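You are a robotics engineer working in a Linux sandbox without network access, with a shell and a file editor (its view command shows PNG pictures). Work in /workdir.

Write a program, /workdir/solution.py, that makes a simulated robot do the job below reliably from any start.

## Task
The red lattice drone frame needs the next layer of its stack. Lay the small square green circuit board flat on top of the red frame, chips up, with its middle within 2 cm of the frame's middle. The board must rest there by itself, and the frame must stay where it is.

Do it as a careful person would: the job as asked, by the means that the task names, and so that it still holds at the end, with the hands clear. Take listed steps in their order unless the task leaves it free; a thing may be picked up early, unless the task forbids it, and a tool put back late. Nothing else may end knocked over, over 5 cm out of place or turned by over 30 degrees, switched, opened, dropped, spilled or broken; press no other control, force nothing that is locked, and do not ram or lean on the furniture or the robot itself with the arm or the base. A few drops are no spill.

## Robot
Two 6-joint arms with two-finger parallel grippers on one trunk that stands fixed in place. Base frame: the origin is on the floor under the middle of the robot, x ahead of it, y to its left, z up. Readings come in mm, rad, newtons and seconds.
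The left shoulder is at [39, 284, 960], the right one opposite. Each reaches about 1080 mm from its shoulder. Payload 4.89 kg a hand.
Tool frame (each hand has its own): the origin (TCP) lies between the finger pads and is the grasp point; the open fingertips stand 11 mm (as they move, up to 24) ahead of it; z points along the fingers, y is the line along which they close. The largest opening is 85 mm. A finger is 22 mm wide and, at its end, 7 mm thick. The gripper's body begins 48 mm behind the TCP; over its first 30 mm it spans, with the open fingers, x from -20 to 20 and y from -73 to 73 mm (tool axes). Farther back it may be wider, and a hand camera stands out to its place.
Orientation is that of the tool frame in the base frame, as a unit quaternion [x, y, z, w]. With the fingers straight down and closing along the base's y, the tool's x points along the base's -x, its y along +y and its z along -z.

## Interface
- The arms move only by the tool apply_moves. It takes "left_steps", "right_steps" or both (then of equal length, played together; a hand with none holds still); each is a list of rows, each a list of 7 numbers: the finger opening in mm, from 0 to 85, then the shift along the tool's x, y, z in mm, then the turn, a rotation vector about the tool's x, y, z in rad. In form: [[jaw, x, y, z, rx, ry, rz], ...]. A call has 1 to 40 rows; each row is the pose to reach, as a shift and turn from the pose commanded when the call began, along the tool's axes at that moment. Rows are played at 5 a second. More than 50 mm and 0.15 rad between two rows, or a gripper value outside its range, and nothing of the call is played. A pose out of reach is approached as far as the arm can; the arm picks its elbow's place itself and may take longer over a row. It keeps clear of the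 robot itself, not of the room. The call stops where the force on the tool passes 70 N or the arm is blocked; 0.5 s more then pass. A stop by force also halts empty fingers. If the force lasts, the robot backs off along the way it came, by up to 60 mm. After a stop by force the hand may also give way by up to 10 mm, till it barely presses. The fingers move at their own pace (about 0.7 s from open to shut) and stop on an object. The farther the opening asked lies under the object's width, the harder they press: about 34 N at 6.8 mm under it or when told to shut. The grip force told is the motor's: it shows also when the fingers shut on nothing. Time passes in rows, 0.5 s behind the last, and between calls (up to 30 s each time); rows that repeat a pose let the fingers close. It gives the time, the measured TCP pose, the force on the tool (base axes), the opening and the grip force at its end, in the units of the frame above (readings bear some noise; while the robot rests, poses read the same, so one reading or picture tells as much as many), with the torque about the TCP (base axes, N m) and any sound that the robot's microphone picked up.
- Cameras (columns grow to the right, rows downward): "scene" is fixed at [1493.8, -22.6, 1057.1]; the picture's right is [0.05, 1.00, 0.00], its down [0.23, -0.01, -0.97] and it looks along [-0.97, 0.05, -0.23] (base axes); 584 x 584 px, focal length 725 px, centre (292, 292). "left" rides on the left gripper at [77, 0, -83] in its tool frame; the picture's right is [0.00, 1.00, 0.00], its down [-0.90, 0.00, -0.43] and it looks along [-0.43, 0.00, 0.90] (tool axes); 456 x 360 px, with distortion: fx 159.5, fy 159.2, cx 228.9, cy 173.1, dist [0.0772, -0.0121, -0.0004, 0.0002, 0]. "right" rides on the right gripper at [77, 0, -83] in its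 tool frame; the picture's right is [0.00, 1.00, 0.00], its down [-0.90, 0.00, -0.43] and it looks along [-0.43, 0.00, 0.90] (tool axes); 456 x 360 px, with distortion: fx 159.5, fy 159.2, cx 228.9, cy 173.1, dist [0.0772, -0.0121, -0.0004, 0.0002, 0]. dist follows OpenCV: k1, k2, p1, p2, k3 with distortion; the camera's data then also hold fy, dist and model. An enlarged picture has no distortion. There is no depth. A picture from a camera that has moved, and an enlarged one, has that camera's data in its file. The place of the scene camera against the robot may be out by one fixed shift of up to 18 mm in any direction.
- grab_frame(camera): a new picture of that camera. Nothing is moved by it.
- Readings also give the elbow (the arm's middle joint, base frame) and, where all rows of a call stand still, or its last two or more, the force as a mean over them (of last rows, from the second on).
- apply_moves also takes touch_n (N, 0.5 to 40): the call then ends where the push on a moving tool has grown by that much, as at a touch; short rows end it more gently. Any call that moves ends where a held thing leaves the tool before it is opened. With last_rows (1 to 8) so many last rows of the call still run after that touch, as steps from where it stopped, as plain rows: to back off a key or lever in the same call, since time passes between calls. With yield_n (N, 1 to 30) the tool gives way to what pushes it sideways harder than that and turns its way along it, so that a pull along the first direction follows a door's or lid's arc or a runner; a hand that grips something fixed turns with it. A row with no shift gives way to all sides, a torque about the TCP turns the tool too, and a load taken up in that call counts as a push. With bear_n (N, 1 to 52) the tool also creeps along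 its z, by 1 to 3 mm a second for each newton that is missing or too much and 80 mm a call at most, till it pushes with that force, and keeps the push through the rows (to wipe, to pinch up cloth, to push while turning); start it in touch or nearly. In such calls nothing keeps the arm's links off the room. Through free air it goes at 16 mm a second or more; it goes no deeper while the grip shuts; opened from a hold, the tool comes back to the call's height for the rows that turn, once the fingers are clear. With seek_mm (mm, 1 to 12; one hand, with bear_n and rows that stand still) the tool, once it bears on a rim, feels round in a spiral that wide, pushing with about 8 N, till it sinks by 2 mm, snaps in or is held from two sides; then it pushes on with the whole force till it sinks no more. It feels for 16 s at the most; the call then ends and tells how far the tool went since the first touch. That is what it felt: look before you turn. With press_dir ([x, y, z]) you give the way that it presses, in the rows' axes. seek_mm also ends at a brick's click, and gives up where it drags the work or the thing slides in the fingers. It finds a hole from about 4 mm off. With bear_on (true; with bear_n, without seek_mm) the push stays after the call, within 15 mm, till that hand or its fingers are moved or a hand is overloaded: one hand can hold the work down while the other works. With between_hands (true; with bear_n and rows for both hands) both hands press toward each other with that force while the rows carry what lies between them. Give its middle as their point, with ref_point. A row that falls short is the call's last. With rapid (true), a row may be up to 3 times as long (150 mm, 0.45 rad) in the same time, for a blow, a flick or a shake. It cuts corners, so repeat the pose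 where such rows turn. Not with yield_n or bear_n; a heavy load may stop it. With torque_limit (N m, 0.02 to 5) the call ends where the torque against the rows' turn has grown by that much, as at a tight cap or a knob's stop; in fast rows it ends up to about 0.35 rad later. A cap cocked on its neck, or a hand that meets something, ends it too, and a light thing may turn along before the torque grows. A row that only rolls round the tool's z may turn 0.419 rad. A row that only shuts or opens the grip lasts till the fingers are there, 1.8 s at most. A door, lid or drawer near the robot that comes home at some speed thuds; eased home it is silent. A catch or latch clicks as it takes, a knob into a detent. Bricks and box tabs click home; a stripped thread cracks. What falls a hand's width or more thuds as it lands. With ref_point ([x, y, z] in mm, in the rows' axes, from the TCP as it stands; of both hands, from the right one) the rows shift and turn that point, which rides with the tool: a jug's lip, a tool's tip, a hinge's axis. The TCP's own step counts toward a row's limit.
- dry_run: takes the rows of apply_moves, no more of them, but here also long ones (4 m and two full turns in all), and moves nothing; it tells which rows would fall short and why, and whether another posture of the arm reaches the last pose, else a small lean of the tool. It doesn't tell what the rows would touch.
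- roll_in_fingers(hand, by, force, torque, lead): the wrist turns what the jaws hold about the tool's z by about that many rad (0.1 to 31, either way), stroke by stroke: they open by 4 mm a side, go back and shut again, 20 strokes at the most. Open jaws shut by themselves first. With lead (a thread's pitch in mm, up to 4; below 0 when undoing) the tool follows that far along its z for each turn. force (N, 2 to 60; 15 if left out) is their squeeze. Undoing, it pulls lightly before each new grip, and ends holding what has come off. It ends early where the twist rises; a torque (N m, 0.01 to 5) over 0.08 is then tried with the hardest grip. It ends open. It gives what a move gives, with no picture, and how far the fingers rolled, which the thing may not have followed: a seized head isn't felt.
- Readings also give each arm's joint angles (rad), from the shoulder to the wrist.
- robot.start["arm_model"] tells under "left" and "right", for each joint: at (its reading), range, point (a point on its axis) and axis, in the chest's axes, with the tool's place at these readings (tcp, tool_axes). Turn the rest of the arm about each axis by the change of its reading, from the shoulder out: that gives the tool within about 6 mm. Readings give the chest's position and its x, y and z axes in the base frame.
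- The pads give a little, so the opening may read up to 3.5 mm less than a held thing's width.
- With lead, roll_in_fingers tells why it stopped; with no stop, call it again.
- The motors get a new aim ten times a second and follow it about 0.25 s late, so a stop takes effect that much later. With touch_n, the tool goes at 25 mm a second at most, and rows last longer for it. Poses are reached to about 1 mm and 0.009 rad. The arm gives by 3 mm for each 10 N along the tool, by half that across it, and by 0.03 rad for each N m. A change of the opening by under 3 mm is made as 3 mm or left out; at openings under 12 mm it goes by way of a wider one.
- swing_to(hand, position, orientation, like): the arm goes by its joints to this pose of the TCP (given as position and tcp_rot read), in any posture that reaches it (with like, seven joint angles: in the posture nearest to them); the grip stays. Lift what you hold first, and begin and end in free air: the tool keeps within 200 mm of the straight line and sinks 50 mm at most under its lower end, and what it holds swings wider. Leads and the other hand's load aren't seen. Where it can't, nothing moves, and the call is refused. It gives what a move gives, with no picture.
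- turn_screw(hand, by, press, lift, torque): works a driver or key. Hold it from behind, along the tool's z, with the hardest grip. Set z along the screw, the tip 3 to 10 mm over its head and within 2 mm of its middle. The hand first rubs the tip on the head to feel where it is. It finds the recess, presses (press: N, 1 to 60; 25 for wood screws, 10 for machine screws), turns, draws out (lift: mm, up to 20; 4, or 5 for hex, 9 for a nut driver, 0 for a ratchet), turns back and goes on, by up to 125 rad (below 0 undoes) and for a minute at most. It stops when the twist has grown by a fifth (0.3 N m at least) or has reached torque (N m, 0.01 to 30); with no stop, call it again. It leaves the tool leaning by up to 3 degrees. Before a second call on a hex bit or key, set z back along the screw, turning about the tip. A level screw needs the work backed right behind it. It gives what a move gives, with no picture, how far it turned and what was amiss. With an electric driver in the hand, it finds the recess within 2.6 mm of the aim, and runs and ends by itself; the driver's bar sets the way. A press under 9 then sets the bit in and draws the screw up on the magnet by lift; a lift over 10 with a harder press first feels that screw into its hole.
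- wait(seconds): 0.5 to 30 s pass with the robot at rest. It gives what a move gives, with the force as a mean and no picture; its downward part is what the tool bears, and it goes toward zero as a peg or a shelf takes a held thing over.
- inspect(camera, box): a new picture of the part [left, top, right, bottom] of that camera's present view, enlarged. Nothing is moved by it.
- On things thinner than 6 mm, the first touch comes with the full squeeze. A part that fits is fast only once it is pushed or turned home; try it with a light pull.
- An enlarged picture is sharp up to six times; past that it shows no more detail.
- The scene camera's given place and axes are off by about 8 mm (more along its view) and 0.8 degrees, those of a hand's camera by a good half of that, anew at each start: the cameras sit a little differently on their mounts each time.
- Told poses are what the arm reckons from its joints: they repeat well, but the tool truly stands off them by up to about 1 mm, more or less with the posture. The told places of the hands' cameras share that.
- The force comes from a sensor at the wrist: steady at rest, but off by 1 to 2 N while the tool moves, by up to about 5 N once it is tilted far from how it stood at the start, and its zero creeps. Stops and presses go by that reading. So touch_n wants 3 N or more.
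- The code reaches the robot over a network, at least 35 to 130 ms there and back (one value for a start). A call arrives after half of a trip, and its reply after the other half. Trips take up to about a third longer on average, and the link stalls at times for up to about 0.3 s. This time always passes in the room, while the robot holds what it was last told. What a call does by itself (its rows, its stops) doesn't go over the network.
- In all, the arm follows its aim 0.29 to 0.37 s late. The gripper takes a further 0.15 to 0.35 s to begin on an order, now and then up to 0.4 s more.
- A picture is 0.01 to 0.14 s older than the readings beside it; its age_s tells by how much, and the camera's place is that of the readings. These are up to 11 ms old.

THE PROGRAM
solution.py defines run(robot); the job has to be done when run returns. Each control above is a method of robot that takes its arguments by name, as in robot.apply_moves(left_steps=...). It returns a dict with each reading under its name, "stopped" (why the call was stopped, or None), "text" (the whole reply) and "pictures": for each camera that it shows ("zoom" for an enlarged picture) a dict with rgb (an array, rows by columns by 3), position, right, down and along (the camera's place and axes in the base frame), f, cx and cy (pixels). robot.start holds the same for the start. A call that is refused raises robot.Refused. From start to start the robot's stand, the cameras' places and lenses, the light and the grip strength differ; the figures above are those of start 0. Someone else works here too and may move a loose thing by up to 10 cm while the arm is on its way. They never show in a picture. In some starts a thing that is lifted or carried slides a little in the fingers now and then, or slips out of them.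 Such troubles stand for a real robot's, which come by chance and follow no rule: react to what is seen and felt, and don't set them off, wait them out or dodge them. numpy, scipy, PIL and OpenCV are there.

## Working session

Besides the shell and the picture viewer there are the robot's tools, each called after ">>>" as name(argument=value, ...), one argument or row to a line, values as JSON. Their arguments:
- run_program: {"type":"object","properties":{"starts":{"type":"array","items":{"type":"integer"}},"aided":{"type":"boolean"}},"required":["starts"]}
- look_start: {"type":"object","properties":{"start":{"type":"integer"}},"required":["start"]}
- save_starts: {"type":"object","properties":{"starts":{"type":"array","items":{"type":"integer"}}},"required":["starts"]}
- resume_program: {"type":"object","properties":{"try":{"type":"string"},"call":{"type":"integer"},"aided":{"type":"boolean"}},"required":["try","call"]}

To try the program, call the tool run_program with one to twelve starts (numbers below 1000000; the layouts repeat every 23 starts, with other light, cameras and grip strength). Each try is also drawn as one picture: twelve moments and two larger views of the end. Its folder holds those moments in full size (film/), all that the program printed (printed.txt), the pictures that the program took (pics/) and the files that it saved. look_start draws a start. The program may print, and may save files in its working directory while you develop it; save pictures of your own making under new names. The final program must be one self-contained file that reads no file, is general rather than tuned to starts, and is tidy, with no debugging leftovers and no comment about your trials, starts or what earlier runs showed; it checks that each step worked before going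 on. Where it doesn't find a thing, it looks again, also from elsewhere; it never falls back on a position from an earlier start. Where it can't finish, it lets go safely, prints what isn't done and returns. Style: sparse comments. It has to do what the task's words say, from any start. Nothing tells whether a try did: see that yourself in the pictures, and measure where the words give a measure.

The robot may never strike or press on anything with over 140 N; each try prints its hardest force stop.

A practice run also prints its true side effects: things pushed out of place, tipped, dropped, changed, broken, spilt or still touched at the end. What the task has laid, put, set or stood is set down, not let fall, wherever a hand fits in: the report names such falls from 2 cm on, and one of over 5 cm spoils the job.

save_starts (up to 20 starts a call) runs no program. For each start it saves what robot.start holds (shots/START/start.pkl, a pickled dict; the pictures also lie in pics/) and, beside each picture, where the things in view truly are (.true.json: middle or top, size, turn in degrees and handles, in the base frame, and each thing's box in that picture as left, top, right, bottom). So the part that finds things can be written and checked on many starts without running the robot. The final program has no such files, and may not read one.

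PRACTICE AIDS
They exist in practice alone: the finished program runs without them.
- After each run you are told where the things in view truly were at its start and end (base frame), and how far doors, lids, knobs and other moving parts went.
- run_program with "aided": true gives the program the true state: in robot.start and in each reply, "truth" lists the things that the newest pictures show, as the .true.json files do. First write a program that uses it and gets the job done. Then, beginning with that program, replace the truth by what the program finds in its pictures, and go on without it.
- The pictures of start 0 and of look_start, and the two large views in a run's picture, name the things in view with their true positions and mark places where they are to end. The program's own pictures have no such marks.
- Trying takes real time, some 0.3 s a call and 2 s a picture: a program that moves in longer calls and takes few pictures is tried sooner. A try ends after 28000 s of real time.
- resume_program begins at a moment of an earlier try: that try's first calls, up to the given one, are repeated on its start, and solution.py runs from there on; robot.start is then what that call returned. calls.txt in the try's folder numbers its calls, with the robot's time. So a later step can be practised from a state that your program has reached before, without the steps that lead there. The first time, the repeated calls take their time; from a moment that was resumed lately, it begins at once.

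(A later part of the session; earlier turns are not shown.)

```bash
cd /workdir && cat vision.py
```

```text
"""Lay the green circuit board, chips up, on the top rails of the red drone frame."""
from dataclasses import dataclass
from itertools import product

import cv2
import numpy as np
from scipy import ndimage
from scipy.optimize import least_squares
from scipy.spatial.transform import Rotation as Rot

UP = np.array([0.0, 0.0, 1.0])

# The board, in mm; its origin is the middle of its underside.
BOARD_SIDE = 42.0
BOARD_THICK = 3.0
CHIP_CENTRES = [(x, y) for x in (-12, -4, 4, 12) for y in (-12, 12)]
CHIP_HALF = (2.5, 3.0)
BOARD_CORNERS = np.array([(x, y, 0.0) for x in (-21, 21) for y in (-21, 21)])
BOARD_FACE = np.array([(x, y, BOARD_THICK) for x in range(-18, 19, 3) for y in range(-18, 19, 3)])

# The fingers' opening for taking the board, and how high the things on the bench may stand.
OPENING = 50.0
CLUTTER_HEIGHT = 44.0

# The part of the bench plane on which free places are looked for.
GRID_STEP = 5.0
BENCH_GRID = np.stack(np.mgrid[250:1100:GRID_STEP, -550:550:GRID_STEP, 0:1], axis=-1)[:, :, 0]

# Centre lines of the frame's main tubes; its origin is on the bench under its middle.
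FRAME_TUBES = [
    [(-24, -78, 18), (-23, -69, 28), (-23.2, -57, 33), (-24.4, -37, 36.3), (-24.5, -14, 37.6),
     (-23.8, 4, 37.5), (-20.8, 25, 36.6), (-15.5, 55, 34), (-8.8, 84, 31.7)],
    [(7.4, -77.5, 17), (8, -67.5, 27), (7.5, -57, 32), (8, -37, 36), (12, -14, 37.6),
     (13.5, 4, 37.5), (14.4, 25, 36), (13.8, 54.5, 34), (14.3, 84, 31.2)],
    [(-45.4, 3, 24.5), (-34.6, -6.7, 33), (-23.4, -15.7, 37.5), (-13, -20, 38), (-4, -20.7, 38.4),
     (5, -19, 38), (13, -13, 37.5), (24, -6, 31.5), (37, 2.8, 23.5)],
    [(-19, 25.5, 36.4), (-2.4, 26.2, 36.6), (14.4, 24.6, 36)],
    [(-21.3, -58.5, 33), (7.3, -58.4, 32.5)],
    [(-22.4, -77, 17), (7.3, -78.5, 17)],
    [(-8, 76.5, 32.3), (14.5, 76.5, 32)],
    [(-48, 5, 20), (-62, -17.6, 11.4), (-78.6, -38.2, 2.8), (-77, -45.5, 3), (-54, -44.8, 4), (-28.7, -42.5, 11.5)],
    [(-48, 5, 20), (-51.2, 24, 16.8), (-56.3, 42.8, 8.7), (-66.3, 61.3, 2.7), (-70.7, 71.5, 3),
     (-63.6, 76.5, 2), (-44.7, 70.6, 9.2), (-28, 60.5, 17.3)],
    [(38, 3.5, 23), (54.2, -16, 11), (71.2, -38.7, 1.5), (69, -48, 2), (47.3, -45.4, 2), (30.5, -43.8, 11.5)],
    [(38, 3.5, 23), (48.8, 24, 14.8), (61, 47.8, 5.7), (79, 71.7, 1.5), (75, 78, 2), (53, 72, 8.4),
     (32.5, 61.3, 16.7)],
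]
TUBE_RADIUS = 2.1
FRAME_SPAN = 190.0
# Middle of the window that the rails, the arch and the crossbar enclose.
SEAT = np.array([-5.0, 3.0, 40.0])


@dataclass
class Pose:
    p: np.ndarray
    R: np.ndarray

    def __matmul__(self, other):
        return Pose(self.p + self.R @ other.p, self.R @ other.R)

    def inv(self):
        return Pose(-self.R.T @ self.p, self.R.T)

    def apply(self, points):
        return np.asarray(points, float) @ self.R.T + self.p

    def shifted(self, by):
        return Pose(self.p + by, self.R)

    @property
    def yaw(self):
        return np.arctan2(self.R[1, 0] - self.R[0, 1], self.R[0, 0] + self.R[1, 1])

    @property
    def tilt(self):
        return np.arccos(np.clip(self.R[2, 2], -1, 1))

    @property
    def level(self):
        return self.tilt < 0.01


def about_z(angle):
    return Rot.from_euler("z", angle).as_matrix()


def about_y(angle):
    return Rot.from_euler("y", angle).as_matrix()


def unit(vector):
    return vector / np.linalg.norm(vector)


def wrap(angle):
    return (angle + np.pi) % (2 * np.pi) - np.pi


def flat_distance(a, b):
    return float(np.linalg.norm((np.asarray(a) - b)[:2]))


def alike(a, b, distance, angle):
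    return np.linalg.norm(a.p - b.p) < distance and Rot.from_matrix(a.R.T @ b.R).magnitude() < angle


class View:
    """A picture with its camera."""

    def __init__(self, pic):
        self.rgb = np.asarray(pic["rgb"], np.uint8)
        self.origin = np.array(pic["position"], float)
        u, _, vt = np.linalg.svd(np.array([pic["right"], pic["down"], pic["along"]], float).T)
        self.axes = u @ vt
        self.f = float(pic["f"])
        self.K = np.array([[self.f, 0, pic["cx"] - 0.5], [0, pic.get("fy", self.f), pic["cy"] - 0.5], [0, 0, 1]])
        self.dist = np.array(pic.get("dist", np.zeros(5)), float)
        self.size = np.array(self.rgb.shape[1::-1])

    def depth(self, points):
        return (np.asarray(points) - self.origin) @ self.axes[:, 2]

    def project(self, points):
        q = (np.asarray(points, float) - self.origin) @ self.axes
        xy = np.clip(q[..., :2] / np.maximum(q[..., 2:], 1e-3), -2, 2)
        r2 = (xy ** 2).sum(-1, keepdims=True)
        return xy * (1 + self.dist[0] * r2 + self.dist[1] * r2 ** 2) * np.diag(self.K)[:2] + self.K[:2, 2]

    def rays(self, pixels):
        xy = cv2.undistortPoints(np.asarray(pixels, float).reshape(-1, 1, 2), self.K, self.dist)[:, 0]
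        return np.c_[xy, np.ones(len(xy))] @ self.axes.T

    def on_plane(self, pixels, z):
        d = self.rays(pixels)
        return self.origin + d * ((z - self.origin[2]) / np.minimum(d[:, 2:], -1e-3))

    def sample(self, image, points, outside=0.0):
        uv = self.project(points)
        return ndimage.map_coordinates(image, [uv[..., 1], uv[..., 0]], order=1, cval=outside)

    def channels(self):
        return cv2.GaussianBlur(self.rgb.astype(np.float32), (0, 0), 0.7).transpose(2, 0, 1)


def green_mask(view):
    r, g, b = view.channels()
    return (g - r > 0.07 * g + 2) & (g - b > 0.1 * g + 2) & (g - r > 0.42 * (g - b)) & (g - b > 0.45 * (g - r))


def red_mask(view):
    r, g, b = view.channels()
    return (r - g > 0.33 * r + 8) & (g - b < 0.33 * (r - b)) & (r > b)


def signed_distance(mask):
    inside, outside = ndimage.distance_transform_edt(mask), ndimage.distance_transform_edt(~mask)
    return ndimage.gaussian_filter(np.where(mask, 0.5 - inside, outside - 0.5), 0.7)


def blobs(mask, least, join=3):
    """Pixel lists of the mask's connected parts, largest first."""
    closed = cv2.morphologyEx(mask.astype(np.uint8), cv2.MORPH_CLOSE, np.ones((join, join), np.uint8))
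    _, labels, stats, _ = cv2.connectedComponentsWithStats(closed)
    order = [i for i in 1 + np.argsort(-stats[1:, 4])[:12] if stats[i, 4] >= least]
    return [np.argwhere(labels == i)[:, ::-1].astype(np.float32) for i in order]


def diameter(points):
    hull = cv2.convexHull(np.ascontiguousarray(points[:, :2], np.float32))[:, 0]
    return float(np.linalg.norm(hull[:, None] - hull, axis=2).max())


def rectangle(centre, half, offsets, z):
    """Points on a rectangle's sides, with their outward normals."""
    normals = np.repeat([(1, 0), (0, 1), (-1, 0), (0, -1)], len(offsets), axis=0)
    along = normals[:, ::-1] * np.tile(offsets, 4)[:, None]
    return np.c_[centre + (normals + along) * half, np.full(len(normals), z)], np.c_[normals, np.zeros(len(normals))]


RIM, RIM_NORMALS = rectangle((0, 0), BOARD_SIDE / 2, np.linspace(-0.82, 0.82, 14), BOARD_THICK)
CHIP_EDGES = np.vstack([rectangle(c, CHIP_HALF, [-0.4, 0.4], BOARD_THICK + 0.6)[0] for c in CHIP_CENTRES])
CHIP_TOPS = np.array([(x, y, BOARD_THICK + 1.2) for x, y in CHIP_CENTRES])
FRAME_POINTS = np.vstack([np.linspace(a, b, int(np.linalg.norm(np.subtract(a, b)) / 4) + 1, endpoint=False)
                          for tube in FRAME_TUBES for a, b in zip(tube, tube[1:])])


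def board_outline(view, board):
    """Mask of the pixels that the board covers, with a narrow border."""
    corners = np.vstack([BOARD_CORNERS, BOARD_CORNERS + BOARD_THICK * UP]) * [1.16, 1.16, 1]
    hull = cv2.convexHull(view.project(board.apply(corners)).round().astype(np.int32))
    return cv2.fillConvexPoly(np.zeros(view.rgb.shape[:2], np.float32), hull, 1.0)


def fit_board(view, near):
    """Pose of the board's visible face (z out of it) and whether that face bears the chips, or None."""
    mask = green_mask(view)
    scale = view.depth(near) / view.f
    found = blobs(mask, 0.15 * (BOARD_SIDE / scale) ** 2, join=5)
    if not found:
        return None
    field = signed_distance(mask)
    hull = cv2.convexHull(found[0])

    def pose_of(x, start):
        return Pose(start.p + x[:3], Rot.from_rotvec(x[3:] / 30).as_matrix() @ start.R)

    def misfit(pose, chips):
        eye = pose.inv().apply(view.origin)
        side_shows = ((eye - RIM) * RIM_NORMALS).sum(1) > 0
        points = RIM - np.outer(side_shows, UP) * BOARD_THICK
        points = pose.apply(np.vstack([points, CHIP_EDGES]) if chips else points)
        return view.sample(field, points, 20.0) * view.depth(pose.p) / view.f

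    def refine(start, chips):
        fit = least_squares(lambda x: misfit(pose_of(x, start), chips), np.zeros(6), loss="soft_l1", f_scale=0.5,
                            max_nfev=25)
        fit = least_squares(lambda x: misfit(pose_of(x, start), chips), fit.x, loss="cauchy", f_scale=0.3,
                            max_nfev=25)
        pose = pose_of(fit.x, start)
        covered = board_outline(view, pose)[tuple(found[0].astype(int).T[::-1])].mean()
        return np.minimum(np.abs(fit.fun), 1.0).mean() + 2 * max(0.9 - covered, 0), pose

    starts = list(board_guesses(view, hull, near))
    turned = [s @ Pose(np.zeros(3), about_z(np.pi / 2)) for s in starts]
    error, pose = min((refine(s, True) for s in starts + turned), key=lambda fit: fit[0])
    if error < 0.45 and (view.sample(field, pose.apply(CHIP_TOPS)) > 0).sum() >= 6:
        return pose, True, error
    error, pose = min((refine(s, False) for s in starts), key=lambda fit: fit[0])
    if error < 0.35 and (view.sample(field, pose.apply(CHIP_TOPS), 1.0) < 0).sum() >= 7:
        return pose, False, error
    return None


def board_guesses(view, hull, near):
    """First guesses from the outline: lying level, and the two poses that fit its corners."""
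    centre, sides, angle = cv2.minAreaRect(view.on_plane(hull, near[2])[:, :2].astype(np.float32))
    top = view.origin + (np.r_[centre, near[2]] - view.origin) * (BOARD_SIDE + 0.5) / max(np.mean(sides), 1.0)
    yield Pose(top - BOARD_THICK * UP, about_z(np.radians(angle)))
    if len(hull) < 5:
        return
    corners = cv2.approxPolyN(hull, 4).reshape(-1, 2).astype(float)
    square = np.array([(-1, 1, 0), (1, 1, 0), (1, -1, 0), (-1, -1, 0)]) * BOARD_SIDE / 2
    if len(corners) == 4:
        _, turns, shifts, _ = cv2.solvePnPGeneric(square, corners, view.K, view.dist, flags=cv2.SOLVEPNP_IPPE)
        for turn, shift in zip(turns, shifts):
            if np.isfinite(turn).all() and np.isfinite(shift).all():
                pose = Pose(view.origin, view.axes) @ Pose(shift[:, 0], Rot.from_rotvec(turn[:, 0]).as_matrix())
                if pose.R[:, 2] @ (view.origin - pose.p) < 0:
                    pose.R = pose.R * [1, -1, -1]
                yield pose.shifted(-BOARD_THICK * pose.R[:, 2])


def board_sightings(view, bench):
    """Places on the bench where the picture shows a green patch of about the board's size."""
    for blob in blobs(green_mask(view), 8):
        place = view.on_plane(blob.mean(0), bench + BOARD_THICK)[0]
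        size = diameter(view.rays(blob) @ view.axes) * view.depth(place)
        if 18 < size < 85 and np.linalg.norm(place - view.origin) < 3000:
            yield place


def frame_sightings(view):
    """Rough places of large, open red shapes, ranged by their apparent size."""
    for blob in blobs(red_mask(view), 150):
        hull = cv2.convexHull(blob)
        if len(blob) < 0.85 * cv2.contourArea(hull):
            rays = view.rays(hull)
            depth = FRAME_SPAN / diameter(rays @ view.axes)
            yield view.origin + (rays.min(0) + rays.max(0)) / 2 * depth - 12 * UP


def fit_frame(view, near, reach, keep_height):
    """Pose of the frame within reach of near, or None. What the hand and the board hide is left out."""
    red = red_mask(view)
    r, g, b = view.channels()
    bench = (r > g - 5) & (r > 0.4 * np.percentile(r, 85)) & ((r - b > 0.3 * r) | (r > 200))
    hidden = cv2.morphologyEx((~red & ~bench).astype(np.uint8), cv2.MORPH_OPEN, np.ones((5, 5), np.uint8))
    hidden = cv2.dilate(hidden, np.ones((5, 5), np.uint8)).astype(np.float32)
    scale = view.depth(near) / view.f
    field = signed_distance(red) * scale
    rough = np.where(hidden > 0, 2.0, np.clip(field + 1, 0, 6))
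    steps = np.arange(-reach, reach + 1, 4.0)
    shifts = near + np.array([(x, y, 0) for x in steps for y in steps])
    yaws = np.radians(np.arange(0, 360, 5))
    costs = np.array([view.sample(rough, shifts[:, None] + FRAME_POINTS[::3] @ about_z(a).T, 3.0).mean(1) for a in yaws])

    def points(x):
        return FRAME_POINTS @ about_z(x[3] / 60).T + x[:3]

    def refine(x):
        for loss in ("soft_l1", "cauchy"):
            seen = view.sample(hidden, points(x), 1.0) < 0.5
            x = least_squares(lambda y: np.r_[np.maximum(view.sample(field, points(y)[seen]) + TUBE_RADIUS, 0),
                                              (y[2] - near[2]) * (0.5 if keep_height else 0.02)],
                              x, loss=loss, x_scale=1.0, max_nfev=30).x
        seen = view.sample(hidden, points(x), 1.0) < 0.5
        on_red = view.sample(field, points(x)[seen]) < -0.3
        return on_red.sum() - 3 * (~on_red).sum(), on_red.sum() / max(seen.sum(), 1), seen.mean(), x

    best = np.argsort(costs.min(1))[:6]
    _, share, seen, x = max((refine(np.r_[shifts[costs[i].argmin()], 60 * yaws[i]]) for i in best), key=lambda f: f[0])
    fits = share > 0.85 and seen > 0.3 and abs(x[2] - near[2]) < (15 if keep_height else 70)
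    return Pose(x[:3], about_z(x[3] / 60)) if fits else None
```

```bash
cd /workdir && wc main.py && sed -n 1,420p main.py
```

```text
  665  3869 34619 main.py


def bare_bench(view):
    """Where the picture shows smooth wood and nothing on it."""
    r, g, b = view.channels()
    bright = np.percentile(r, 97)
    hue = (g > b - 8) & (r - g < 0.38 * r) & ((r - g > 0.2 * (r - b)) | (r > 238))
    wood = hue & (r > np.where(r - b > 0.48 * r, 0.42, 0.75) * bright)
    edges = np.max([ndimage.gaussian_gradient_magnitude(c, 1.0) for c in (r, g, b)], axis=0)
    return (wood & (edges < 0.035 * r)).astype(np.float32)


class Surroundings:
    """The space round the board, in cells; a cell is solid until a picture shows the bench or the board through it."""
    RADIUS = 120.0
    CELL = np.array([2.0, 2.0, 4.0])

    def __init__(self, board, bench):
        self.board, self.bench = board, bench
        self.corner = np.r_[board.p[:2] - self.RADIUS, bench + 2]
        shape = (np.array([2 * self.RADIUS, 2 * self.RADIUS, CLUTTER_HEIGHT]) / self.CELL).astype(int)
        self.solid = np.ones(shape, bool)
        self.covered = self.solid.copy()

    def carve(self, view):
        green = ndimage.binary_fill_holes(ndimage.binary_closing(green_mask(view), iterations=2))
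        board = ndimage.binary_dilation(green, iterations=6) * board_outline(view, self.board)
        cells = self.corner + np.stack(np.indices(self.solid.shape), axis=-1) * self.CELL
        self.solid &= view.sample(np.maximum(bare_bench(view), board), cells) < 0.5
        self.covered = np.logical_or.accumulate(self.solid[..., ::-1], axis=2)[..., ::-1]

    def lookup(self, cells, points):
        index = np.moveaxis((points - self.corner) / self.CELL, -1, 0)
        below_top = points[..., 2] < self.bench + CLUTTER_HEIGHT
        return ndimage.map_coordinates(cells, index, order=0, mode="nearest") & below_top

    def in_the_way(self, points):
        """The share of these points that can't be reached from above."""
        return self.lookup(self.covered, points).mean(-1)

    def struck(self, points):
        """The share of these points that lie in something low."""
        return self.lookup(self.solid[..., :3].any(2, keepdims=True), points).mean(-1)


class Setback(Exception):
    """A step did not work; the job goes on from what is seen next."""


def fingertips(opening):
    """How far the fingertips stand ahead of the TCP at this opening."""
    return np.interp(opening, [0, 30, 42, 50, 60, 70, 85], [24.1, 23.7, 22.8, 21.4, 19.1, 16.4, 11.1])


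def finger_ends(opening):
    """Corners of the end faces of both fingers, in the tool frame."""
    return np.array([(x, side * (opening / 2 + y), fingertips(opening))
                     for side in (-1, 1) for x in (-11, 11) for y in (0, 7)])


def finger_space(opening):
    """Points that fill the ends of both fingers, with a small margin, in the tool frame."""
    return np.array([(x, side * (opening / 2 + y * thickness), fingertips(opening) - back)
                     for side in (-1, 1) for x in np.linspace(-12, 12, 9) for y in np.linspace(0, 1, 4)
                     for back, thickness in ((0, 8.5), (20, 13))])


def pointing_down(heading):
    """Tool axes with the fingers down and the hand camera looking along this heading."""
    return about_z(heading) @ np.diag([-1.0, 1.0, -1.0])


def descent(pose):
    """The way down that keeps the fingers beside what lies between them."""
    return unit(pose.R[2, 1] * pose.R[:, 1] - UP)


def edge_grasp(board, quarter, lean, slide, follow_slope):
    """Tool pose with the closed fingertips level with the underside of two opposite edges of the board."""
    along, across, normal = (board.R @ about_z(quarter * np.pi / 2)).T
    closing = across if follow_slope else unit(np.cross(UP, along))
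    down = unit(closing[2] * closing - UP)
    R = np.column_stack([np.cross(closing, down), closing, down]) @ about_y(lean)
    corner = [-9 * np.clip(normal @ R[:, 0] / 0.35, -1, 1), 0, fingertips(BOARD_SIDE)]
    return Pose(board.p + slide * along + BOARD_SIDE / 2 * abs(normal @ closing) * down - R @ corner, R)


class Hand:
    def __init__(self, job, side):
        self.job, self.robot, self.side = job, job.robot, side
        start = self.robot.start
        model = start["arm_model"][side]
        points, axes = np.array(model["point"], float), np.array(model["axis"], float)
        self.base = np.array(start["chest position"], float) + points[0] @ np.array(start["chest axes"], float)
        across = np.eye(3) - np.outer(axes[1], axes[1])
        self.length = sum(np.linalg.norm(across @ (points[b] - points[a])) for a, b in ((1, 3), (3, 4)))
        self.offset = (points[5] - points[0]) @ axes[1]
        self.tool = (model["tcp"] - points[5]) @ model["tool_axes"][2]
        self.wrist = np.linalg.norm(np.cross(model["tcp"] - points[5], model["tool_axes"][2]))
        view = View(start["pictures"][side])
        self.mount = self.pose.inv() @ Pose(view.origin, view.axes)
        self.camera_shift = np.zeros(3)
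        self.calibrated = False
        self.jaw = 85.0
        self.parked = False
        self.grip = None

    @property
    def pose(self):
        last = self.job.last
        return Pose(np.array(last[self.side + "_position"], float),
                    Rot.from_quat(last[self.side + "_tcp_rot"]).as_matrix())

    @property
    def width(self):
        return self.job.last[self.side + "_grip_width"]

    def heading_to(self, point):
        return np.arctan2(point[1] - self.base[1], point[0] - self.base[0])

    def twist(self, pose):
        """How far the tool is rolled from its easiest direction."""
        return wrap(np.arctan2(-pose.R[0, 1], pose.R[1, 1]) - self.heading_to(pose.p))

    def reaches(self, pose):
        """Whether the arm gets to this pose with its elbow still bent and its wrist well above the fingers."""
        wrist = pose.p - self.tool * pose.R[:, 2] - self.base
        out = np.sqrt(max(wrist[0] ** 2 + wrist[1] ** 2 - self.offset ** 2, 0))
        fingers = about_z(np.arctan2(self.offset, out) - np.arctan2(wrist[1], wrist[0])) @ pose.R[:, 2]
        pitch = np.arctan2(fingers[0], -fingers[2])
        span = np.hypot(out - self.wrist * np.cos(pitch), wrist[2] - self.wrist * np.sin(pitch))
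        rise = -self.tool * pose.R[2, 2] - self.wrist * np.sin(pitch)
        return 0.3 * self.length < span < 0.99 * self.length and rise > 100 and abs(self.twist(pose)) < 2.6

    def works_at(self, pose):
        """Whether the hand can come down to this pose with its body and camera clear of low clutter."""
        upright = -pose.R[2, 2] > np.cos(np.radians(40)) and -pose.R[2, 0] < np.sin(np.radians(27))
        above = pose.shifted((self.job.travel_height() - pose.p[2]) * UP)
        return upright and self.reaches(pose) and self.reaches(above)

    def step_to(self, goal):
        way = self.pose.inv() @ goal
        return np.r_[way.p, Rot.from_matrix(way.R).as_rotvec()]

    def can_follow(self, poses):
        rows = [[self.jaw, *self.step_to(pose).tolist()] for pose in poses]
        return "short" not in self.robot.dry_run(**{self.side + "_steps": rows})["text"]

    def play(self, goal, shares, jaw=None, **options):
        """Go the given shares of the straight way to goal; tells whether the call was stopped."""
        self.jaw = self.jaw if jaw is None else float(jaw)
        self.parked = False
        rows = [[self.jaw, *(self.step_to(goal) * share).tolist()] for share in shares]
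        self.job.last = self.robot.apply_moves(**{self.side + "_steps": rows}, **options)
        log("play", self.side, goal.p, self.pose.p, self.width, self.job.last[self.side + "_force"], len(rows), self.job.last["time_s"], (self.job.last["stopped"] or "")[:70])
        if self.grip is not None and self.width < BOARD_SIDE - 4.5:
            self.grip = None
            self.job.board_place = np.r_[self.pose.p[:2], self.job.bench]
            raise Setback("the board left the fingers")
        return self.job.last["stopped"] is not None

    def move(self, goal, jaw=None, speed=220.0):
        step = self.step_to(goal)
        seconds = max(np.linalg.norm(step[:3]) / speed, np.linalg.norm(step[3:]) / 0.65)
        t = np.linspace(0, 1, int(np.clip(np.ceil(5 * 1.6 * seconds), 2, 38)) + 1)[1:]
        if self.play(goal, [*(0.5 - 0.5 * np.cos(np.pi * t)), 1.0], jaw) or not alike(self.pose, goal, 8, 0.08):
            raise Setback(f"the {self.side} hand did not get to its place")

    def route(self, goal, height):
        """Poses that lead to goal, with the sideways part at or above this height."""
        start, end = (pose.shifted(max(height - pose.p[2], 0) * UP) for pose in (self.pose, goal))
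        turn = self.twist(goal) + self.heading_to(goal.p) - self.twist(start) - self.heading_to(start.p)
        halfway = [Pose((start.p + end.p) / 2, about_z(turn / 2) @ start.R)] if abs(turn) > 2.2 else []
        return [start] * int(self.pose.p[2] < height - 2) + halfway + [end] + [goal] * int(goal.p[2] < height - 2)

    def travel(self, goal, height, jaw=None, speed=220.0):
        for pose in self.route(goal, height):
            self.move(pose, jaw if self.pose.p[2] > height - 4 else None, speed)

    def feel(self, way):
        """Go slowly this way until something is touched; tells whether it was."""
        rows = int(np.clip(np.linalg.norm(way) / 2.5, 2, 40))
        return self.play(self.pose.shifted(way), np.linspace(0, 1, rows + 1)[1:], touch_n=4.0)

    def set_jaw(self, jaw, shift=(0, 0, 0)):
        self.play(self.pose.shifted(shift), [0.5, 1, 1, 1, 1, 1], jaw)

    def let_go(self):
        self.job.board_place = (self.pose @ self.grip).p
        self.grip = None
        self.set_jaw(OPENING + 2)

    def corrected(self, pic):
        view = View(pic)
        view.origin = view.origin + self.pose.R @ self.camera_shift
        return view

    def view(self):
        return self.corrected(self.robot.grab_frame(camera=self.side)["pictures"][self.side])

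    def zoom(self, point, radius):
        """An enlarged picture of what lies within radius of point."""
        view = View(self.robot.start["pictures"][self.side])
        camera = self.pose @ self.mount.shifted(self.camera_shift)
        view.origin, view.axes = camera.p, camera.R
        half = np.clip(radius * view.f / max(view.depth(point), 50.0), 20, view.size.min() / 2)
        centre = np.clip(view.project(point), half, view.size - half)
        box = [int(v) for v in np.r_[centre - half, centre + half]]
        return self.corrected(self.robot.inspect(camera=self.side, box=box)["pictures"]["zoom"])

    def viewpoint(self, point, height, turn):
        """A pose at this height, within reach, from which the camera looks at point."""
        heading = self.heading_to(point)
        back = 0.48 * (height + 83 - point[2]) - 77
        pose = Pose(np.r_[point[:2], height] - about_z(heading + turn)[:, 0] * back, pointing_down(heading + turn))
        for _ in range(25):
            if self.reaches(pose):
                return pose
            pose = pose.shifted(-10 * about_z(heading)[:, 0])
        return None

    def track_board(self, expected):
        """The board's pose if it lies near the expected one, which stands where it shows but can't be measured."""
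        view = self.zoom(expected.p, 48)
        found = fit_board(view, expected.p)
        log("track", expected.p, found and (found[0].p, np.degrees([found[0].yaw, found[0].tilt]), found[1:]))
        if found is not None:
            board = max((found[0] @ Pose(np.zeros(3), about_z(k * np.pi / 2)) for k in range(4)),
                        key=lambda pose: np.trace(pose.R.T @ expected.R))
            if np.linalg.norm(board.p - expected.p) < 30:
                return Pose(board.p, expected.R) if alike(board, expected, 30, np.radians(4)) else board
        elif view.sample(green_mask(view).astype(np.float32), expected.apply(BOARD_FACE)).mean() > 0.3:
            return expected
        raise Setback("the board is not where it should be")

    def check_grip(self):
        """Measure how the board lies in the fingers."""
        self.grip = self.pose.inv() @ self.track_board(self.pose @ self.grip)

    def hang(self, R):
        """How far the lowest part of the fingers and their load is below the TCP with these tool axes."""
        return -(np.vstack([finger_ends(BOARD_SIDE), self.grip.apply(BOARD_CORNERS)]) @ R[2]).min()


class Job:
    ROUNDS = 40
    PATIENCE = 10
    CLEAN = 0.025
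    CARRY = 49.0
    LEVEL = np.radians(6.5)
    TURN_LEANS = np.radians([62, 42])

    def __init__(self, robot):
        self.robot, self.last = robot, robot.start
        self.hands = [Hand(self, side) for side in ("left", "right")]
        self.high = max(hand.pose.p[2] for hand in self.hands)
        self.surveys = []
        self.bench = None
        self.frame = None
        self.board_place = None
        self.failed_grasps = []
        self.failed_spots = []
        self.setbacks = 0
        self.drags = 0

    def nearest_hand(self, point):
        return min(self.hands, key=lambda hand: flat_distance(hand.base, point))

    def travel_height(self):
        return self.high if self.bench is None else self.bench + 100

    def park(self, hand):
        if not hand.parked:
            place = np.r_[hand.base[:2] + [450, 60 * np.sign(hand.base[1])], self.high]
            hand.travel(Pose(place, pointing_down(0)), self.travel_height(), jaw=85)
            hand.parked = True

    def bring(self, hand, pose, jaw):
        """Take this empty hand to pose, with the other one out of the way."""
        self.park(next(other for other in self.hands if other is not hand))
        hand.travel(pose, self.travel_height(), jaw=jaw)

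    def look(self, hand, point, height, turn=0.0):
        """A picture of point from above, or None if this hand can't get there."""
        pose = hand.viewpoint(point, height, turn)
        if pose is None:
            return None
        self.bring(hand, pose, 85)
        return hand.view()

    def search_views(self):
        """Fresh pictures: first from where the cameras are, then from a sweep over the bench."""
        yield View(self.robot.grab_frame(camera="scene")["pictures"]["scene"])
        for hand in self.hands:
            yield hand.view()
        for hand in self.hands:
            for ahead, aside in ((750, 60), (900, 300), (550, 300), (550, 60)):
                view = self.look(hand, np.array([ahead, aside * np.sign(hand.base[1]), self.high - 230]), self.high)
                if view is not None:
                    yield view

    def find_frame(self):
        for view in self.search_views():
            for place in frame_sightings(view):
                if place[2] < self.high - 60 and self.examine_frame(place):
                    return
        raise Setback("the red frame was not found")

    def examine_frame(self, place):
        for turn in (0.0, 0.5, -0.5):
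            hand, aim = self.nearest_hand(place), place
            view = self.look(hand, aim, self.high if self.bench is None else self.bench + 190, turn)
            place = view and min(frame_sightings(view), key=lambda p: flat_distance(p, aim), default=None)
            if place is None:
                return False
            self.frame = fit_frame(hand.zoom(place, 110), place, 24, keep_height=False)
            if self.frame is not None:
                log("frame", self.frame.p, np.degrees(self.frame.yaw))
                self.bench = self.frame.p[2] if self.bench is None else self.bench
                self.surveys.append(view)
                return True
        return False

    def track_frame(self, hand, keep_height):
        near = np.r_[self.frame.p[:2], self.bench]
        view = hand.zoom(near, 120)
        self.frame = fit_frame(view, near, 20, keep_height) or fit_frame(view, near, 110, keep_height)
        if self.frame is None:
            raise Setback("the frame is no longer where it was seen")
        log("frame", self.frame.p, np.degrees(self.frame.yaw))

    def find_board(self):
        """The hand that sees the board, the board's pose and whether its chips are up."""
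        found = self.board_place is not None and self.examine_board(self.board_place)
        if found:
            return found
        for view in self.search_views():
            for place in board_sightings(view, self.bench):
                found = self.examine_board(place)
                if found:
                    return found
        raise Setback("the green board was not found")

    def examine_board(self, place):
        turns = np.roll([0.0, 1.6, -1.6, 2.4, -2.4], -(max(self.setbacks - 1, 0) % 3))
        for turn in (turns[0], *turns):
            hand, aim = self.nearest_hand(self.frame.p), place
            pose = hand.viewpoint(aim, self.bench + 130, turn)
            if pose is None or flat_distance(pose.p, aim) > 130:
                hand = self.nearest_hand(aim)
            view = self.look(hand, aim, self.bench + 130, turn)
            place = view and min(board_sightings(view, self.bench), key=lambda p: flat_distance(p, aim), default=None)
            if place is None or flat_distance(place, aim) > 200:
                return None
            found = flat_distance(place, aim) < 45 and fit_board(hand.zoom(place, 48), place)
            log("board", hand.side, place, found and (found[0].p, np.degrees([found[0].yaw, found[0].tilt]), found[1:]))
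            if found:
                board, chips_up = found[:2]
                self.board_place = board.p
                self.surveys.append(view)
                return hand, Pose(board.p, about_z(board.yaw)) if board.tilt < self.LEVEL else board, chips_up
        return None

    def room(self, places):
        """How far these places on the bench are from anything that is not bare bench."""
        bare = np.any([view.sample(bare_bench(view), BENCH_GRID + self.bench * UP) > 0.9 for view in self.surveys], 0)
        flecks, _ = ndimage.label(~bare)
        bare |= np.bincount(flecks.ravel())[flecks] <= 4
        cells = (np.reshape(places, (-1, 3)) - BENCH_GRID[0, 0])[:, :2] / GRID_STEP
        return GRID_STEP * ndimage.map_coordinates(ndimage.distance_transform_edt(bare), cells.T, order=1)

    def seat_pose(self, hand, grip):
        """The easiest tool pose that holds the board diagonally on the rails, or None."""
        seat = np.r_[self.frame.apply(SEAT)[:2], self.bench + SEAT[2]]
        poses = [Pose(seat, about_z(self.frame.yaw + np.pi / 4 + k * np.pi / 2)) @ grip.inv() for k in range(4)]
        return min(filter(hand.works_at, poses), key=lambda pose: abs(hand.twist(pose)), default=None)

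    def on_bench(self, hand, board):
        return board.level and board.p[2] - self.bench < (5 if hand.calibrated else 12)

    def study(self, hand, board):
        """The board's surroundings, better known each time: as seen from here, then from further sides."""
        around = Surroundings(board, board.p[2] if self.on_bench(hand, board) else self.bench)
        around.carve(hand.zoom(board.p, around.RADIUS))
        yield around
        twist = hand.twist(hand.pose)
        for turn in (1.6, -1.6, 0.0):
            pose = hand.viewpoint(board.p, self.bench + 130, turn)
            if pose is None or abs(turn - twist) < 0.8:
                continue
            self.bring(hand, pose, 85)
            found = fit_board(hand.zoom(board.p, 48), board.p)
            view = hand.zoom(board.p, around.RADIUS)
            if found and np.linalg.norm(found[0].p - board.p) < 25:
                view.origin = view.origin + board.p - found[0].p
            around.carve(view)
            yield around

    def failures_near(self, grasp):
        return sum(max(1 - np.linalg.norm(grasp.p - old.p) / 25, 0) * (abs(grasp.R[:, 1] @ old.R[:, 1]) > 0.9)
                   for old in self.failed_grasps)

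    def best_grasp(self, viewer, board, around):
        """The hand and pose that take the board most safely, and how far the fingers' way looks obstructed."""
        fingers = finger_space(OPENING)
        ways = product(range(4), np.radians([0, 8, -8, 16, -16, 24, -24]), (0, 6, -6, 12, -12), {True, board.level})
        options = []
        for quarter, lean, slide, follow_slope in ways:
            pose = edge_grasp(board, quarter, lean, slide, follow_slope)
            buried = max(around.bench - pose.apply(finger_ends(BOARD_SIDE))[:, 2].min() - 2, 0)
            risk = around.in_the_way(pose.apply(fingers)) + 0.1 * self.failures_near(pose) + 0.05 * buried
            effort = 6 * abs(lean) + abs(slide) / 8 + 4 * abs(pose.R[2, 1]) + 12 * abs(board.R[:, 2] @ pose.R[:, 1])
            for hand in self.hands:
                if hand.works_at(pose):
                    detour = self.seat_pose(hand, pose.inv() @ board) is None
                    change = (hand is not viewer) * (5 if viewer.calibrated > hand.calibrated else 3)
                    options.append((40 * risk + effort + 0.4 * abs(hand.twist(pose)) + 4 * detour + change,
                                    hand, pose, risk))
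        if not options:
            raise Setback("the board is out of reach")
```

```bash
cd /workdir && sed -n 420,665p main.py
```

```text
            raise Setback("the board is out of reach")
        cost, hand, pose, risk = min(options, key=lambda option: option[0])
        log("grasp", hand.side, cost, f"{risk:.3f}", pose.p, np.degrees(Rot.from_matrix(pose.R @ np.diag([-1, 1, -1])).as_euler("ZYX")))
        return hand, pose, risk

    def best_drag(self, board, around):
        """Where to press on the board and how to slide it so that fingers fit round it, and how obstructed that is."""
        flat = Pose(np.r_[board.p[:2], around.bench], about_z(board.yaw))
        shifts = np.array([(x, y, 0.0) for x, y in product(range(-72, 73, 6), repeat=2) if 15 < np.hypot(x, y) < 75])
        ways = np.linspace(0, 1, 16)[:, None, None] * shifts[:, None, None]
        scrape = around.struck(flat.apply(RIM * 1.05) + ways).max(1)
        grasps = [edge_grasp(flat, quarter, 0, 0, True).apply(finger_space(OPENING + 4)) for quarter in (0, 1)]
        arrival = np.min([around.in_the_way(grasp + shifts[:, None]) for grasp in grasps], axis=0)
        tip = np.array([(r * np.cos(a), r * np.sin(a), 2.0) for r in (6, 14) for a in np.arange(12) * np.pi / 6])
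        presses = board.apply([(x, y, BOARD_THICK) for x, y in product((0, -8, 8), repeat=2)])
        risk = np.array([around.in_the_way(press + tip + ways).max(1) / 2 for press in presses]) + scrape / 2 + arrival
        effort = (np.linalg.norm(shifts, axis=1) + np.linalg.norm(presses - board.p, axis=1)[:, None]
                  + 10 * (presses[:, 2:] - board.p[2]))
        i, j = np.unravel_index((1500 * risk + effort).argmin(), risk.shape)
        log("drag plan", presses[i] - board.p, shifts[j], f"{risk[i, j]:.3f} {scrape[j]:.3f} {arrival[j]:.3f}")
        return presses[i], shifts[j], risk[i, j]

    def drag_clear(self, viewer, board, around, grasp_risk):
        """Slide the board out of a tight place under the shut fingertips; tells whether that seemed the safer way."""
        if board.tilt > np.radians(30) or board.apply(BOARD_CORNERS)[:, 2].min() > around.bench + 4:
            return False
        press, shift, risk = self.best_drag(board, around)
        if risk + 0.04 * self.drags + self.CLEAN > grasp_risk + 0.03 * len(self.failed_grasps):
            return False
        press = press + (self.bench - around.bench + fingertips(0)) * UP
        for hand in sorted(self.hands, key=lambda hand: hand is not viewer):
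            start = Pose(press, pointing_down(hand.heading_to(press)))
            if hand.works_at(start) and hand.works_at(start.shifted(shift)):
                log("nudge", hand.side, start.p, shift)
                self.drags += 1
                self.bring(hand, start.shifted(CLUTTER_HEIGHT * UP), 0)
                if not hand.feel(start.p - 8 * UP - hand.pose.p) or hand.pose.p[2] > start.p[2] + 7:
                    raise Setback("the fingertips did not come down on the board")
                rows = int(np.linalg.norm(shift) / 4)
                hand.play(hand.pose.shifted(shift), [0, 0, *np.linspace(0, 1, rows), 1], bear_n=4.0)
                self.board_place = board.p + shift
                self.failed_grasps.clear()
                return True
        return False

    def pick(self, hand, board, grasp):
        """Take the board by two edges, going down by touch, and check that it comes along."""
        opening, doubt = (OPENING, 2.5) if hand.calibrated else (64.0, 20.0)
        growth = (fingertips(BOARD_SIDE) - fingertips(opening)) * grasp.R[:, 2]
        down = descent(grasp)
        lowest = grasp.apply(finger_ends(BOARD_SIDE))[:, 2].min()
        above = growth - max(doubt + 15, (lowest - self.bench - CLUTTER_HEIGHT) / down[2]) * down
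        self.failed_grasps.append(grasp)
        self.bring(hand, grasp.shifted(above - 5 * down), opening)
        for _ in range(4):
            seen = hand.track_board(board)
            if not alike(seen, board, 25, np.radians(10)):
                raise Setback("the board is not lying as it was seen")
            grasp, board = grasp.shifted(seen.p - board.p), board.shifted(seen.p - board.p)
            if np.linalg.norm(np.cross(grasp.p + above - hand.pose.p, down)) < 1.2:
                break
            hand.move(grasp.shifted(above))

        self.failed_grasps[-1] = grasp
        on_bench = self.on_bench(hand, board)
        if on_bench and hand.calibrated:
            grasp = grasp.shifted((self.bench - board.p[2]) * UP)
        deeper = doubt + 3 if on_bench or board.tilt > np.radians(35) else doubt / 2
        touched = hand.feel(grasp.p + growth + deeper * down - hand.pose.p)
        log("depth", (hand.pose.p - growth - grasp.p) @ down, touched)
        if (grasp.p + growth - hand.pose.p) @ down > doubt:
            raise Setback("a finger met something beside the board")
        hand.set_jaw(BOARD_SIDE - 7, 0.5 * on_bench * down - growth)
        if abs(hand.width - BOARD_SIDE) > 3.5:
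            raise Setback("the fingers did not close on the board's edges")
        held = hand.track_board(board)
        if touched and on_bench and not hand.calibrated:
            held = self.calibrate(hand, Pose(np.r_[held.p[:2], board.p[2]], held.R))
        hand.grip = hand.pose.inv() @ held
        hand.move(hand.pose.shifted(-12 * down), speed=80)
        hand.check_grip()
        self.failed_grasps.clear()
        self.setbacks = self.drags = 0

    def calibrate(self, hand, board):
        """Correct the camera's place from a board that lies on the bench, held by fingers that touch it."""
        self.bench = hand.pose.apply(finger_ends(BOARD_SIDE))[:, 2].min()
        closing = hand.pose.R[:, 1]
        shift = (self.bench - board.p[2]) * UP + (hand.pose.p - board.p) @ closing * closing
        hand.camera_shift, hand.calibrated = hand.pose.R.T @ shift, True
        log("calibrated", self.bench, hand.camera_shift)
        return board.shifted(shift)

    def carry(self, hand, goal):
        """Bring the board over goal, just above the things on the bench."""
        height = self.bench + self.CARRY + max(hand.hang(hand.pose.R), hand.hang(goal.R))
        hand.travel(goal.shifted(max(height - goal.p[2], 0) * UP), height, speed=160)

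    def set_down(self, hand, goal, doubt):
        """Lower the board until it is borne at about goal, and let go."""
        early = hand.hang(goal.R) - (goal.p[2] - goal.apply(hand.grip.apply(BOARD_CORNERS))[:, 2].min())
        if hand.pose.p[2] > goal.p[2] + early + doubt + 12:
            hand.move(goal.shifted((early + doubt + 4) * UP), speed=120)
        touched = hand.feel(goal.p - doubt * UP - hand.pose.p)
        log("set down", hand.pose.p - goal.p, early, touched)
        if not touched or hand.pose.p[2] > goal.p[2] + early + doubt:
            raise Setback("the board did not come to rest at the height expected")
        hand.let_go()

    def lay(self, hand):
        """Bring the board over the rails, line it up by sight and set it down; tells whether this grip allows it."""
        for attempt in range(8):
            goal = self.seat_pose(hand, hand.grip)
            protrusion = -hand.grip.inv().apply(finger_ends(BOARD_SIDE))[:, 2].min()
            log("lay", protrusion, goal and goal.p)
            if goal is None or protrusion > 8:
                return False
            if attempt and alike(hand.pose, Pose(np.r_[goal.p[:2], hand.pose.p[2]], goal.R), 2, 0.06):
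                self.set_down(hand, goal, 6)
                return True
            self.carry(hand, goal)
            self.track_frame(hand, keep_height=True)
            hand.check_grip()
        raise Setback("the board could not be lined up with the frame")

    def set_aside(self, hand, room_wanted):
        """Put the board on bare bench that both hands reach, as nearly level as the hand can."""
        board = hand.pose @ hand.grip
        places = BENCH_GRID[::2, ::2].reshape(-1, 3) + self.bench * UP
        room = self.room(places)
        cost = np.linalg.norm(places - board.p, axis=1) - 10 * np.minimum(room, room_wanted)
        cost += 0 if self.frame is None else np.linalg.norm(places - self.frame.p, axis=1)
        levelling = Rot.align_vectors([UP], [board.R[:, 2]])[0].as_rotvec()
        for place in places[room > 40][np.argsort(cost[room > 40])]:
            if (any(flat_distance(place, old) < 50 for old in self.failed_spots)
                    or not all(other.reaches(Pose(place + 130 * UP, pointing_down(0))) for other in self.hands)):
                continue
            for share, turn in product((1, 0.7, 0.4, 0), (0, 0.8, -0.8)):
                R = about_z(turn) @ Rot.from_rotvec(share * levelling).as_matrix() @ board.R
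                goal = Pose(place - (BOARD_CORNERS @ R[2]).min() * UP, R) @ hand.grip.inv()
                if hand.works_at(goal):
                    log("aside", place, self.room(place), share, turn)
                    self.failed_spots.append(place)
                    self.carry(hand, goal)
                    self.set_down(hand, goal, 8 if hand.calibrated else 20)
                    self.failed_spots.pop()
                    return
        raise Setback("no free place on the bench is within reach")

    def upending(self, grasp, board):
        """Tool poses that raise the board from grasp and turn it just past upright."""
        turns = Rot.from_rotvec(np.outer([0, 1 / 3, 2 / 3, 1], -self.TURN_LEANS.sum() * grasp.R[:, 1])).as_matrix()
        return [Pose(board.p + turn @ (grasp.p - board.p) + 25 * UP, turn @ grasp.R) for turn in turns]

    def turn_over(self, hand, board):
        """Take the board from one side, stand it up and let it lie down on its other face; tells if there is room."""
        if not board.level or self.room(board.p)[0] < 105:
            return False

        def cost(grasp):
            aside = 70 * unit(grasp.R[:, 2] * [1, 1, 0])
            room = self.room([board.p + aside, board.p - aside]).min()
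            return abs(hand.twist(grasp)) + 2 * self.failures_near(grasp) - room / 20

        for grasp in sorted((edge_grasp(board, k, self.TURN_LEANS[0], 0, True) for k in range(4)), key=cost):
            poses = [grasp, *self.upending(grasp, board)]
            if all(map(hand.reaches, poses)) and hand.can_follow(hand.route(grasp, self.travel_height()) + poses):
                log("flip", np.degrees(hand.twist(grasp)), self.room(board.p))
                self.pick(hand, board, grasp)
                for pose in self.upending(hand.pose, hand.pose @ hand.grip):
                    hand.move(pose, speed=100)
                self.set_down(hand, hand.pose.shifted((self.bench + hand.hang(hand.pose.R) - hand.pose.p[2]) * UP), 8)
                return True
        self.failed_spots.append(board.p)
        return False

    def seated(self, hand, board):
        """Whether the board lies flat on top of the frame, near its middle."""
        if not board.level or flat_distance(board.p, self.frame.p) > 120 or board.p[2] < self.bench + 15:
            return False
        self.track_frame(hand, keep_height=False)
        offset = self.frame.inv().apply(board.p)
        log("seated", offset)
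        return np.linalg.norm(offset[:2]) < 14 and abs(offset[2] - SEAT[2]) < 8

    def step(self):
        """Take the board one stage further; tells whether it was found lying where it belongs."""
        if self.frame is None:
            self.find_frame()
        viewer, board, chips_up = self.find_board()
        if chips_up and self.seated(viewer, board):
            return True
        if not chips_up and self.turn_over(viewer, board):
            return False
        for around in self.study(viewer, board):
            hand, grasp, risk = self.best_grasp(viewer, board, around)
            if risk < self.CLEAN and not self.failed_grasps:
                break
        if self.drag_clear(viewer, board, around, risk):
            return False
        if not chips_up and self.room(BENCH_GRID).max() < 130:
            self.surveys.append(self.look(hand, np.array([520.0, 0.0, self.bench]), self.high))
        self.pick(hand, board, grasp)
        if not (chips_up and self.lay(hand)):
            self.set_aside(hand, 65 if chips_up else 140)
        return False

    def free_hands(self):
        """Put down what is still held and draw low hands up, clear of the bench."""
        for hand in self.hands:
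            if hand.grip is not None:
                self.set_aside(hand, 65)
            if hand.pose.p[2] < self.travel_height() - 2 and self.bench is not None:
                if hand.width > hand.jaw + 2:
                    hand.set_jaw(min(hand.width + 8, 85))
                hand.move(hand.pose.shifted(-25 * descent(hand.pose)), speed=100)

    def lower_and_release(self):
        for hand in self.hands:
            if hand.grip is not None:
                hand.feel((self.bench - hand.pose.p[2]) * UP)
                hand.let_go()

    def attempt(self, action, *arguments):
        try:
            return action(*arguments)
        except (Setback, self.robot.Refused) as setback:
            print("Setback:", setback)
            self.setbacks += 1
            return False

    def run(self):
        done = False
        for _ in range(self.ROUNDS):
            done = self.attempt(lambda: self.free_hands() or self.step())
            if done or self.setbacks >= self.PATIENCE:
                break
        for action in (self.free_hands, self.lower_and_release):
            self.attempt(action)
        for hand in self.hands:
            self.attempt(self.park, hand)
        print("Done: the board lies on top of the frame." if done else "Not done: the board is not on the frame.")


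def run(robot):
    Job(robot).run()
```

```bash
cd /workdir && cat dev.py; cat brief.py; cat show.py
```

```text
np.set_printoptions(precision=1, suppress=True, linewidth=200)
_LOG = open('log.txt', 'w')
def log(*a):
    _print(*[np.round(x, 2) if isinstance(x, (float, np.floating)) else x for x in a], file=_LOG, flush=True)

INJECT = 600
REPEAT = 3
FIRST = (0.4, 0.7)
SEED = 1
class Spy:
    def __init__(s, robot):
        s._r = robot; s.start = robot.start; s.Refused = robot.Refused; s.rec = []; s.seen = {}
        s.last = robot.start; s.n = 0; s.mean = INJECT
        s.rng = np.random.default_rng(int(abs(robot.start['left_position'][0] * 1000 + robot.start['right_position'][1] * 10)) + SEED)
        s.note(robot.start)
    def note(s, r):
        for t in r.get('truth') or []:
            v = (t.get('centre'), t.get('yaw'), t.get('tilt'), t.get('foot_top_z'))
            key = t['name']
            if key in ('speed controller board', 'red printed frame', 'olive printed frame', 'failed print', 'action camera', 'black case'):
                if s.seen.get(key) != v:
                    if key in s.seen or key[0] in 'sr': log('    TRUTH', key[:5], *v)
                    s.seen[key] = v
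    def inject(s, k):
        name = 'left_steps' if 'left_steps' in k else 'right_steps'
        rows = np.array(k[name]); side = name.split('_')[0]
        if not s.mean or rows[0, 0] > 36 or 'touch_n' in k or abs(s.last[side + '_grip_width'] - 42) > 3: return None
        R = Rot.from_quat(s.last[side + '_tcp_rot']).as_matrix()
        d = np.linalg.norm((rows[:, 1:4] @ R.T)[:, :2], axis=1)
        if d[-1] < 40: return None
        at = s.rng.uniform(*FIRST) * d[-1] if s.n == 0 else s.rng.exponential(s.mean)
        s.n += 1
        if at > d[-1]: return None
        i = int(np.searchsorted(d, at))
        rows = rows[:i + 4].copy(); rows[i:, 0] = 49
        s._r.apply_moves(**{name: rows.tolist()})
        log('INJECTED')
        return s._r.apply_moves(**{name: [[35, 0, 0, 0, 0, 0, 0]] * 5})
    def __getattr__(s, name):
        f = getattr(s._r, name)
        def g(**k):
            r = (name == 'apply_moves' and s.inject(k)) or f(**k); s.note(r)
            if name == 'apply_moves':
                s.last = r
                for line in r['text'].splitlines():
                    if not line.startswith(('time_s', 'left_', 'right_', 'chest', 'left joints', 'right joints', 'stopped')): log('    TEXT', line)
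            elif name == 'dry_run':
                log('    DRY', r['text'][:150])
            else:
                s.rec.append((name, k, r['pictures'], dict(s.seen))); log('    PIC', len(s.rec) - 1, name)
            return r
        return g

_print = print
def print(*a, **k):
    if not str(a[0]).startswith('Setback'): _print(*a, **k)
    _print('PRINT', *a, file=_LOG, flush=True)
def run(robot):
    import pickle
    spy = Spy(robot)
    try:
        for cycle in range(REPEAT):
            log('CYCLE', cycle)
            job = Job(spy); job.last = spy.last
            home = spy.seen.get('speed controller board', [[820, -200, 0]])[0] if cycle == 0 else home
            spy.mean = INJECT; spy.n = 0
            job.run()
            log('END', spy.last['time_s'], {k[:5]: v[:3] for k, v in spy.seen.items()})
            spy.mean = 0
            if cycle == REPEAT - 1: break
            for _ in range(4):
                try:
                    log('RESET')
                    job.free_hands()
                    viewer, board, up = job.find_board()
                    if flat_distance(board.p, home) < 25 and up: break
                    for around in job.study(viewer, board): pass
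                    fb = Pose(np.r_[home[:2], job.bench], np.eye(3))
                    orig = job.seat_pose
                    job.seat_pose = lambda h, g: next((p for p in (Pose(fb.p, about_z(k * np.pi / 2)) @ g.inv() for k in range(4)) if h.works_at(p)), None)
                    hand, grasp, _ = job.best_grasp(viewer, board, around)
                    job.pick(hand, board, grasp)
                    goals = [Pose(np.r_[home[:2], job.bench] - [8, 0, 0], about_z(k * np.pi / 2)) @ hand.grip.inv() for k in range(4)]
                    goals = [g for g in goals if hand.works_at(g)]
                    if not goals:
                        job.set_aside(hand, 65); continue
                    goal = min(goals, key=lambda g: abs(hand.twist(g)))
                    job.carry(hand, goal); job.set_down(hand, goal, 8); job.free_hands()
                    break
                except Setback as e:
                    log('PRINT reset setback', e)
            job.attempt(job.free_hands)
            for h in job.hands: job.attempt(job.park, h)
    finally:
        pickle.dump(spy.rec, open('rec.pkl', 'wb'))
import sys, glob, re
CODES = [('left the fingers', 'DROP'), ('finger met', 'met'), ('did not close', 'noclose'), ('not lying', 'notlying'), ('did not get', 'noplace'),
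         ('not where', 'notwhere'), ('not found', 'notfound'), ('out of reach', 'unreach'), ('no free', 'nofree'), ('lined up', 'nolineup'),
         ('come to rest', 'norest'), ('no longer', 'framelost'), ('Not done', 'FAIL'), ('Done', 'OK')]
for f in sorted(glob.glob(f'runs/{sys.argv[1]}_start*/log.txt'), key=lambda f: int(re.search(r'start(\d+)', f)[1])):
    print('==', f.split('/')[1]); board = ''; out = []; reset = False; pend = None
    for n, l in enumerate(open(f), 1):
        l = l.strip()
        if l.startswith('TRUTH speed'): board = re.sub(r'\.0|,|\[|\]', '', l[12:l.rindex('[')]).strip()
        elif l.startswith('CYCLE'): reset = False; out = []
        elif l.startswith('RESET'): reset = True
        elif reset: continue
        elif l.startswith('PRINT'):
            c = next((c for k, c in CODES if k in l), l[6:60])
            if c == 'DROP': c = f'\n    {n}:DROP({board})'
            if out and out[-1].split('*')[0] == c: out[-1] = c + '*' + str(int((out[-1].split('*') + ['1'])[1]) + 1)
            else: out.append(c)
        elif l.startswith(('flip', 'aside', 'nudge')): out.append(l.split()[0])
        elif l.startswith('END'):
            d = eval(l[l.index('{'):]); g = lambda k: ' '.join(f'{v:.0f}' for v in [*d[k][0], d[k][1], d[k][2]]) if k in d else '-'
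            print('  ', ' '.join(out), f'| t={l.split()[1]} b={g("speed")} red={g("red p")} ol={g("olive")} fp={g("faile")}')
import pickle, sys, numpy as np, cv2
run = sys.argv[1]; idx = [int(a) for a in sys.argv[2:]]
rec = pickle.load(open(f'runs/{run}/rec.pkl', 'rb'))
ims = []
for i in idx:
    pic = list(rec[i][2].values())[0]
    im = np.asarray(pic['rgb'], np.uint8)[:, :, ::-1]
    s = 400 / im.shape[0]
    im = cv2.resize(im, None, fx=s, fy=s, interpolation=cv2.INTER_AREA if s < 1 else cv2.INTER_CUBIC)
    im = np.ascontiguousarray(im); cv2.putText(im, str(i), (5, 20), 0, 0.7, (0, 0, 255), 2)
    ims.append(im)
rows = [np.hstack(ims[k:k + 3]) for k in range(0, len(ims), 3)]
w = max(r.shape[1] for r in rows)
cv2.imwrite('my/show.png', np.vstack([np.pad(r, ((0, 0), (0, w - r.shape[1]), (0, 0))) for r in rows]))
```

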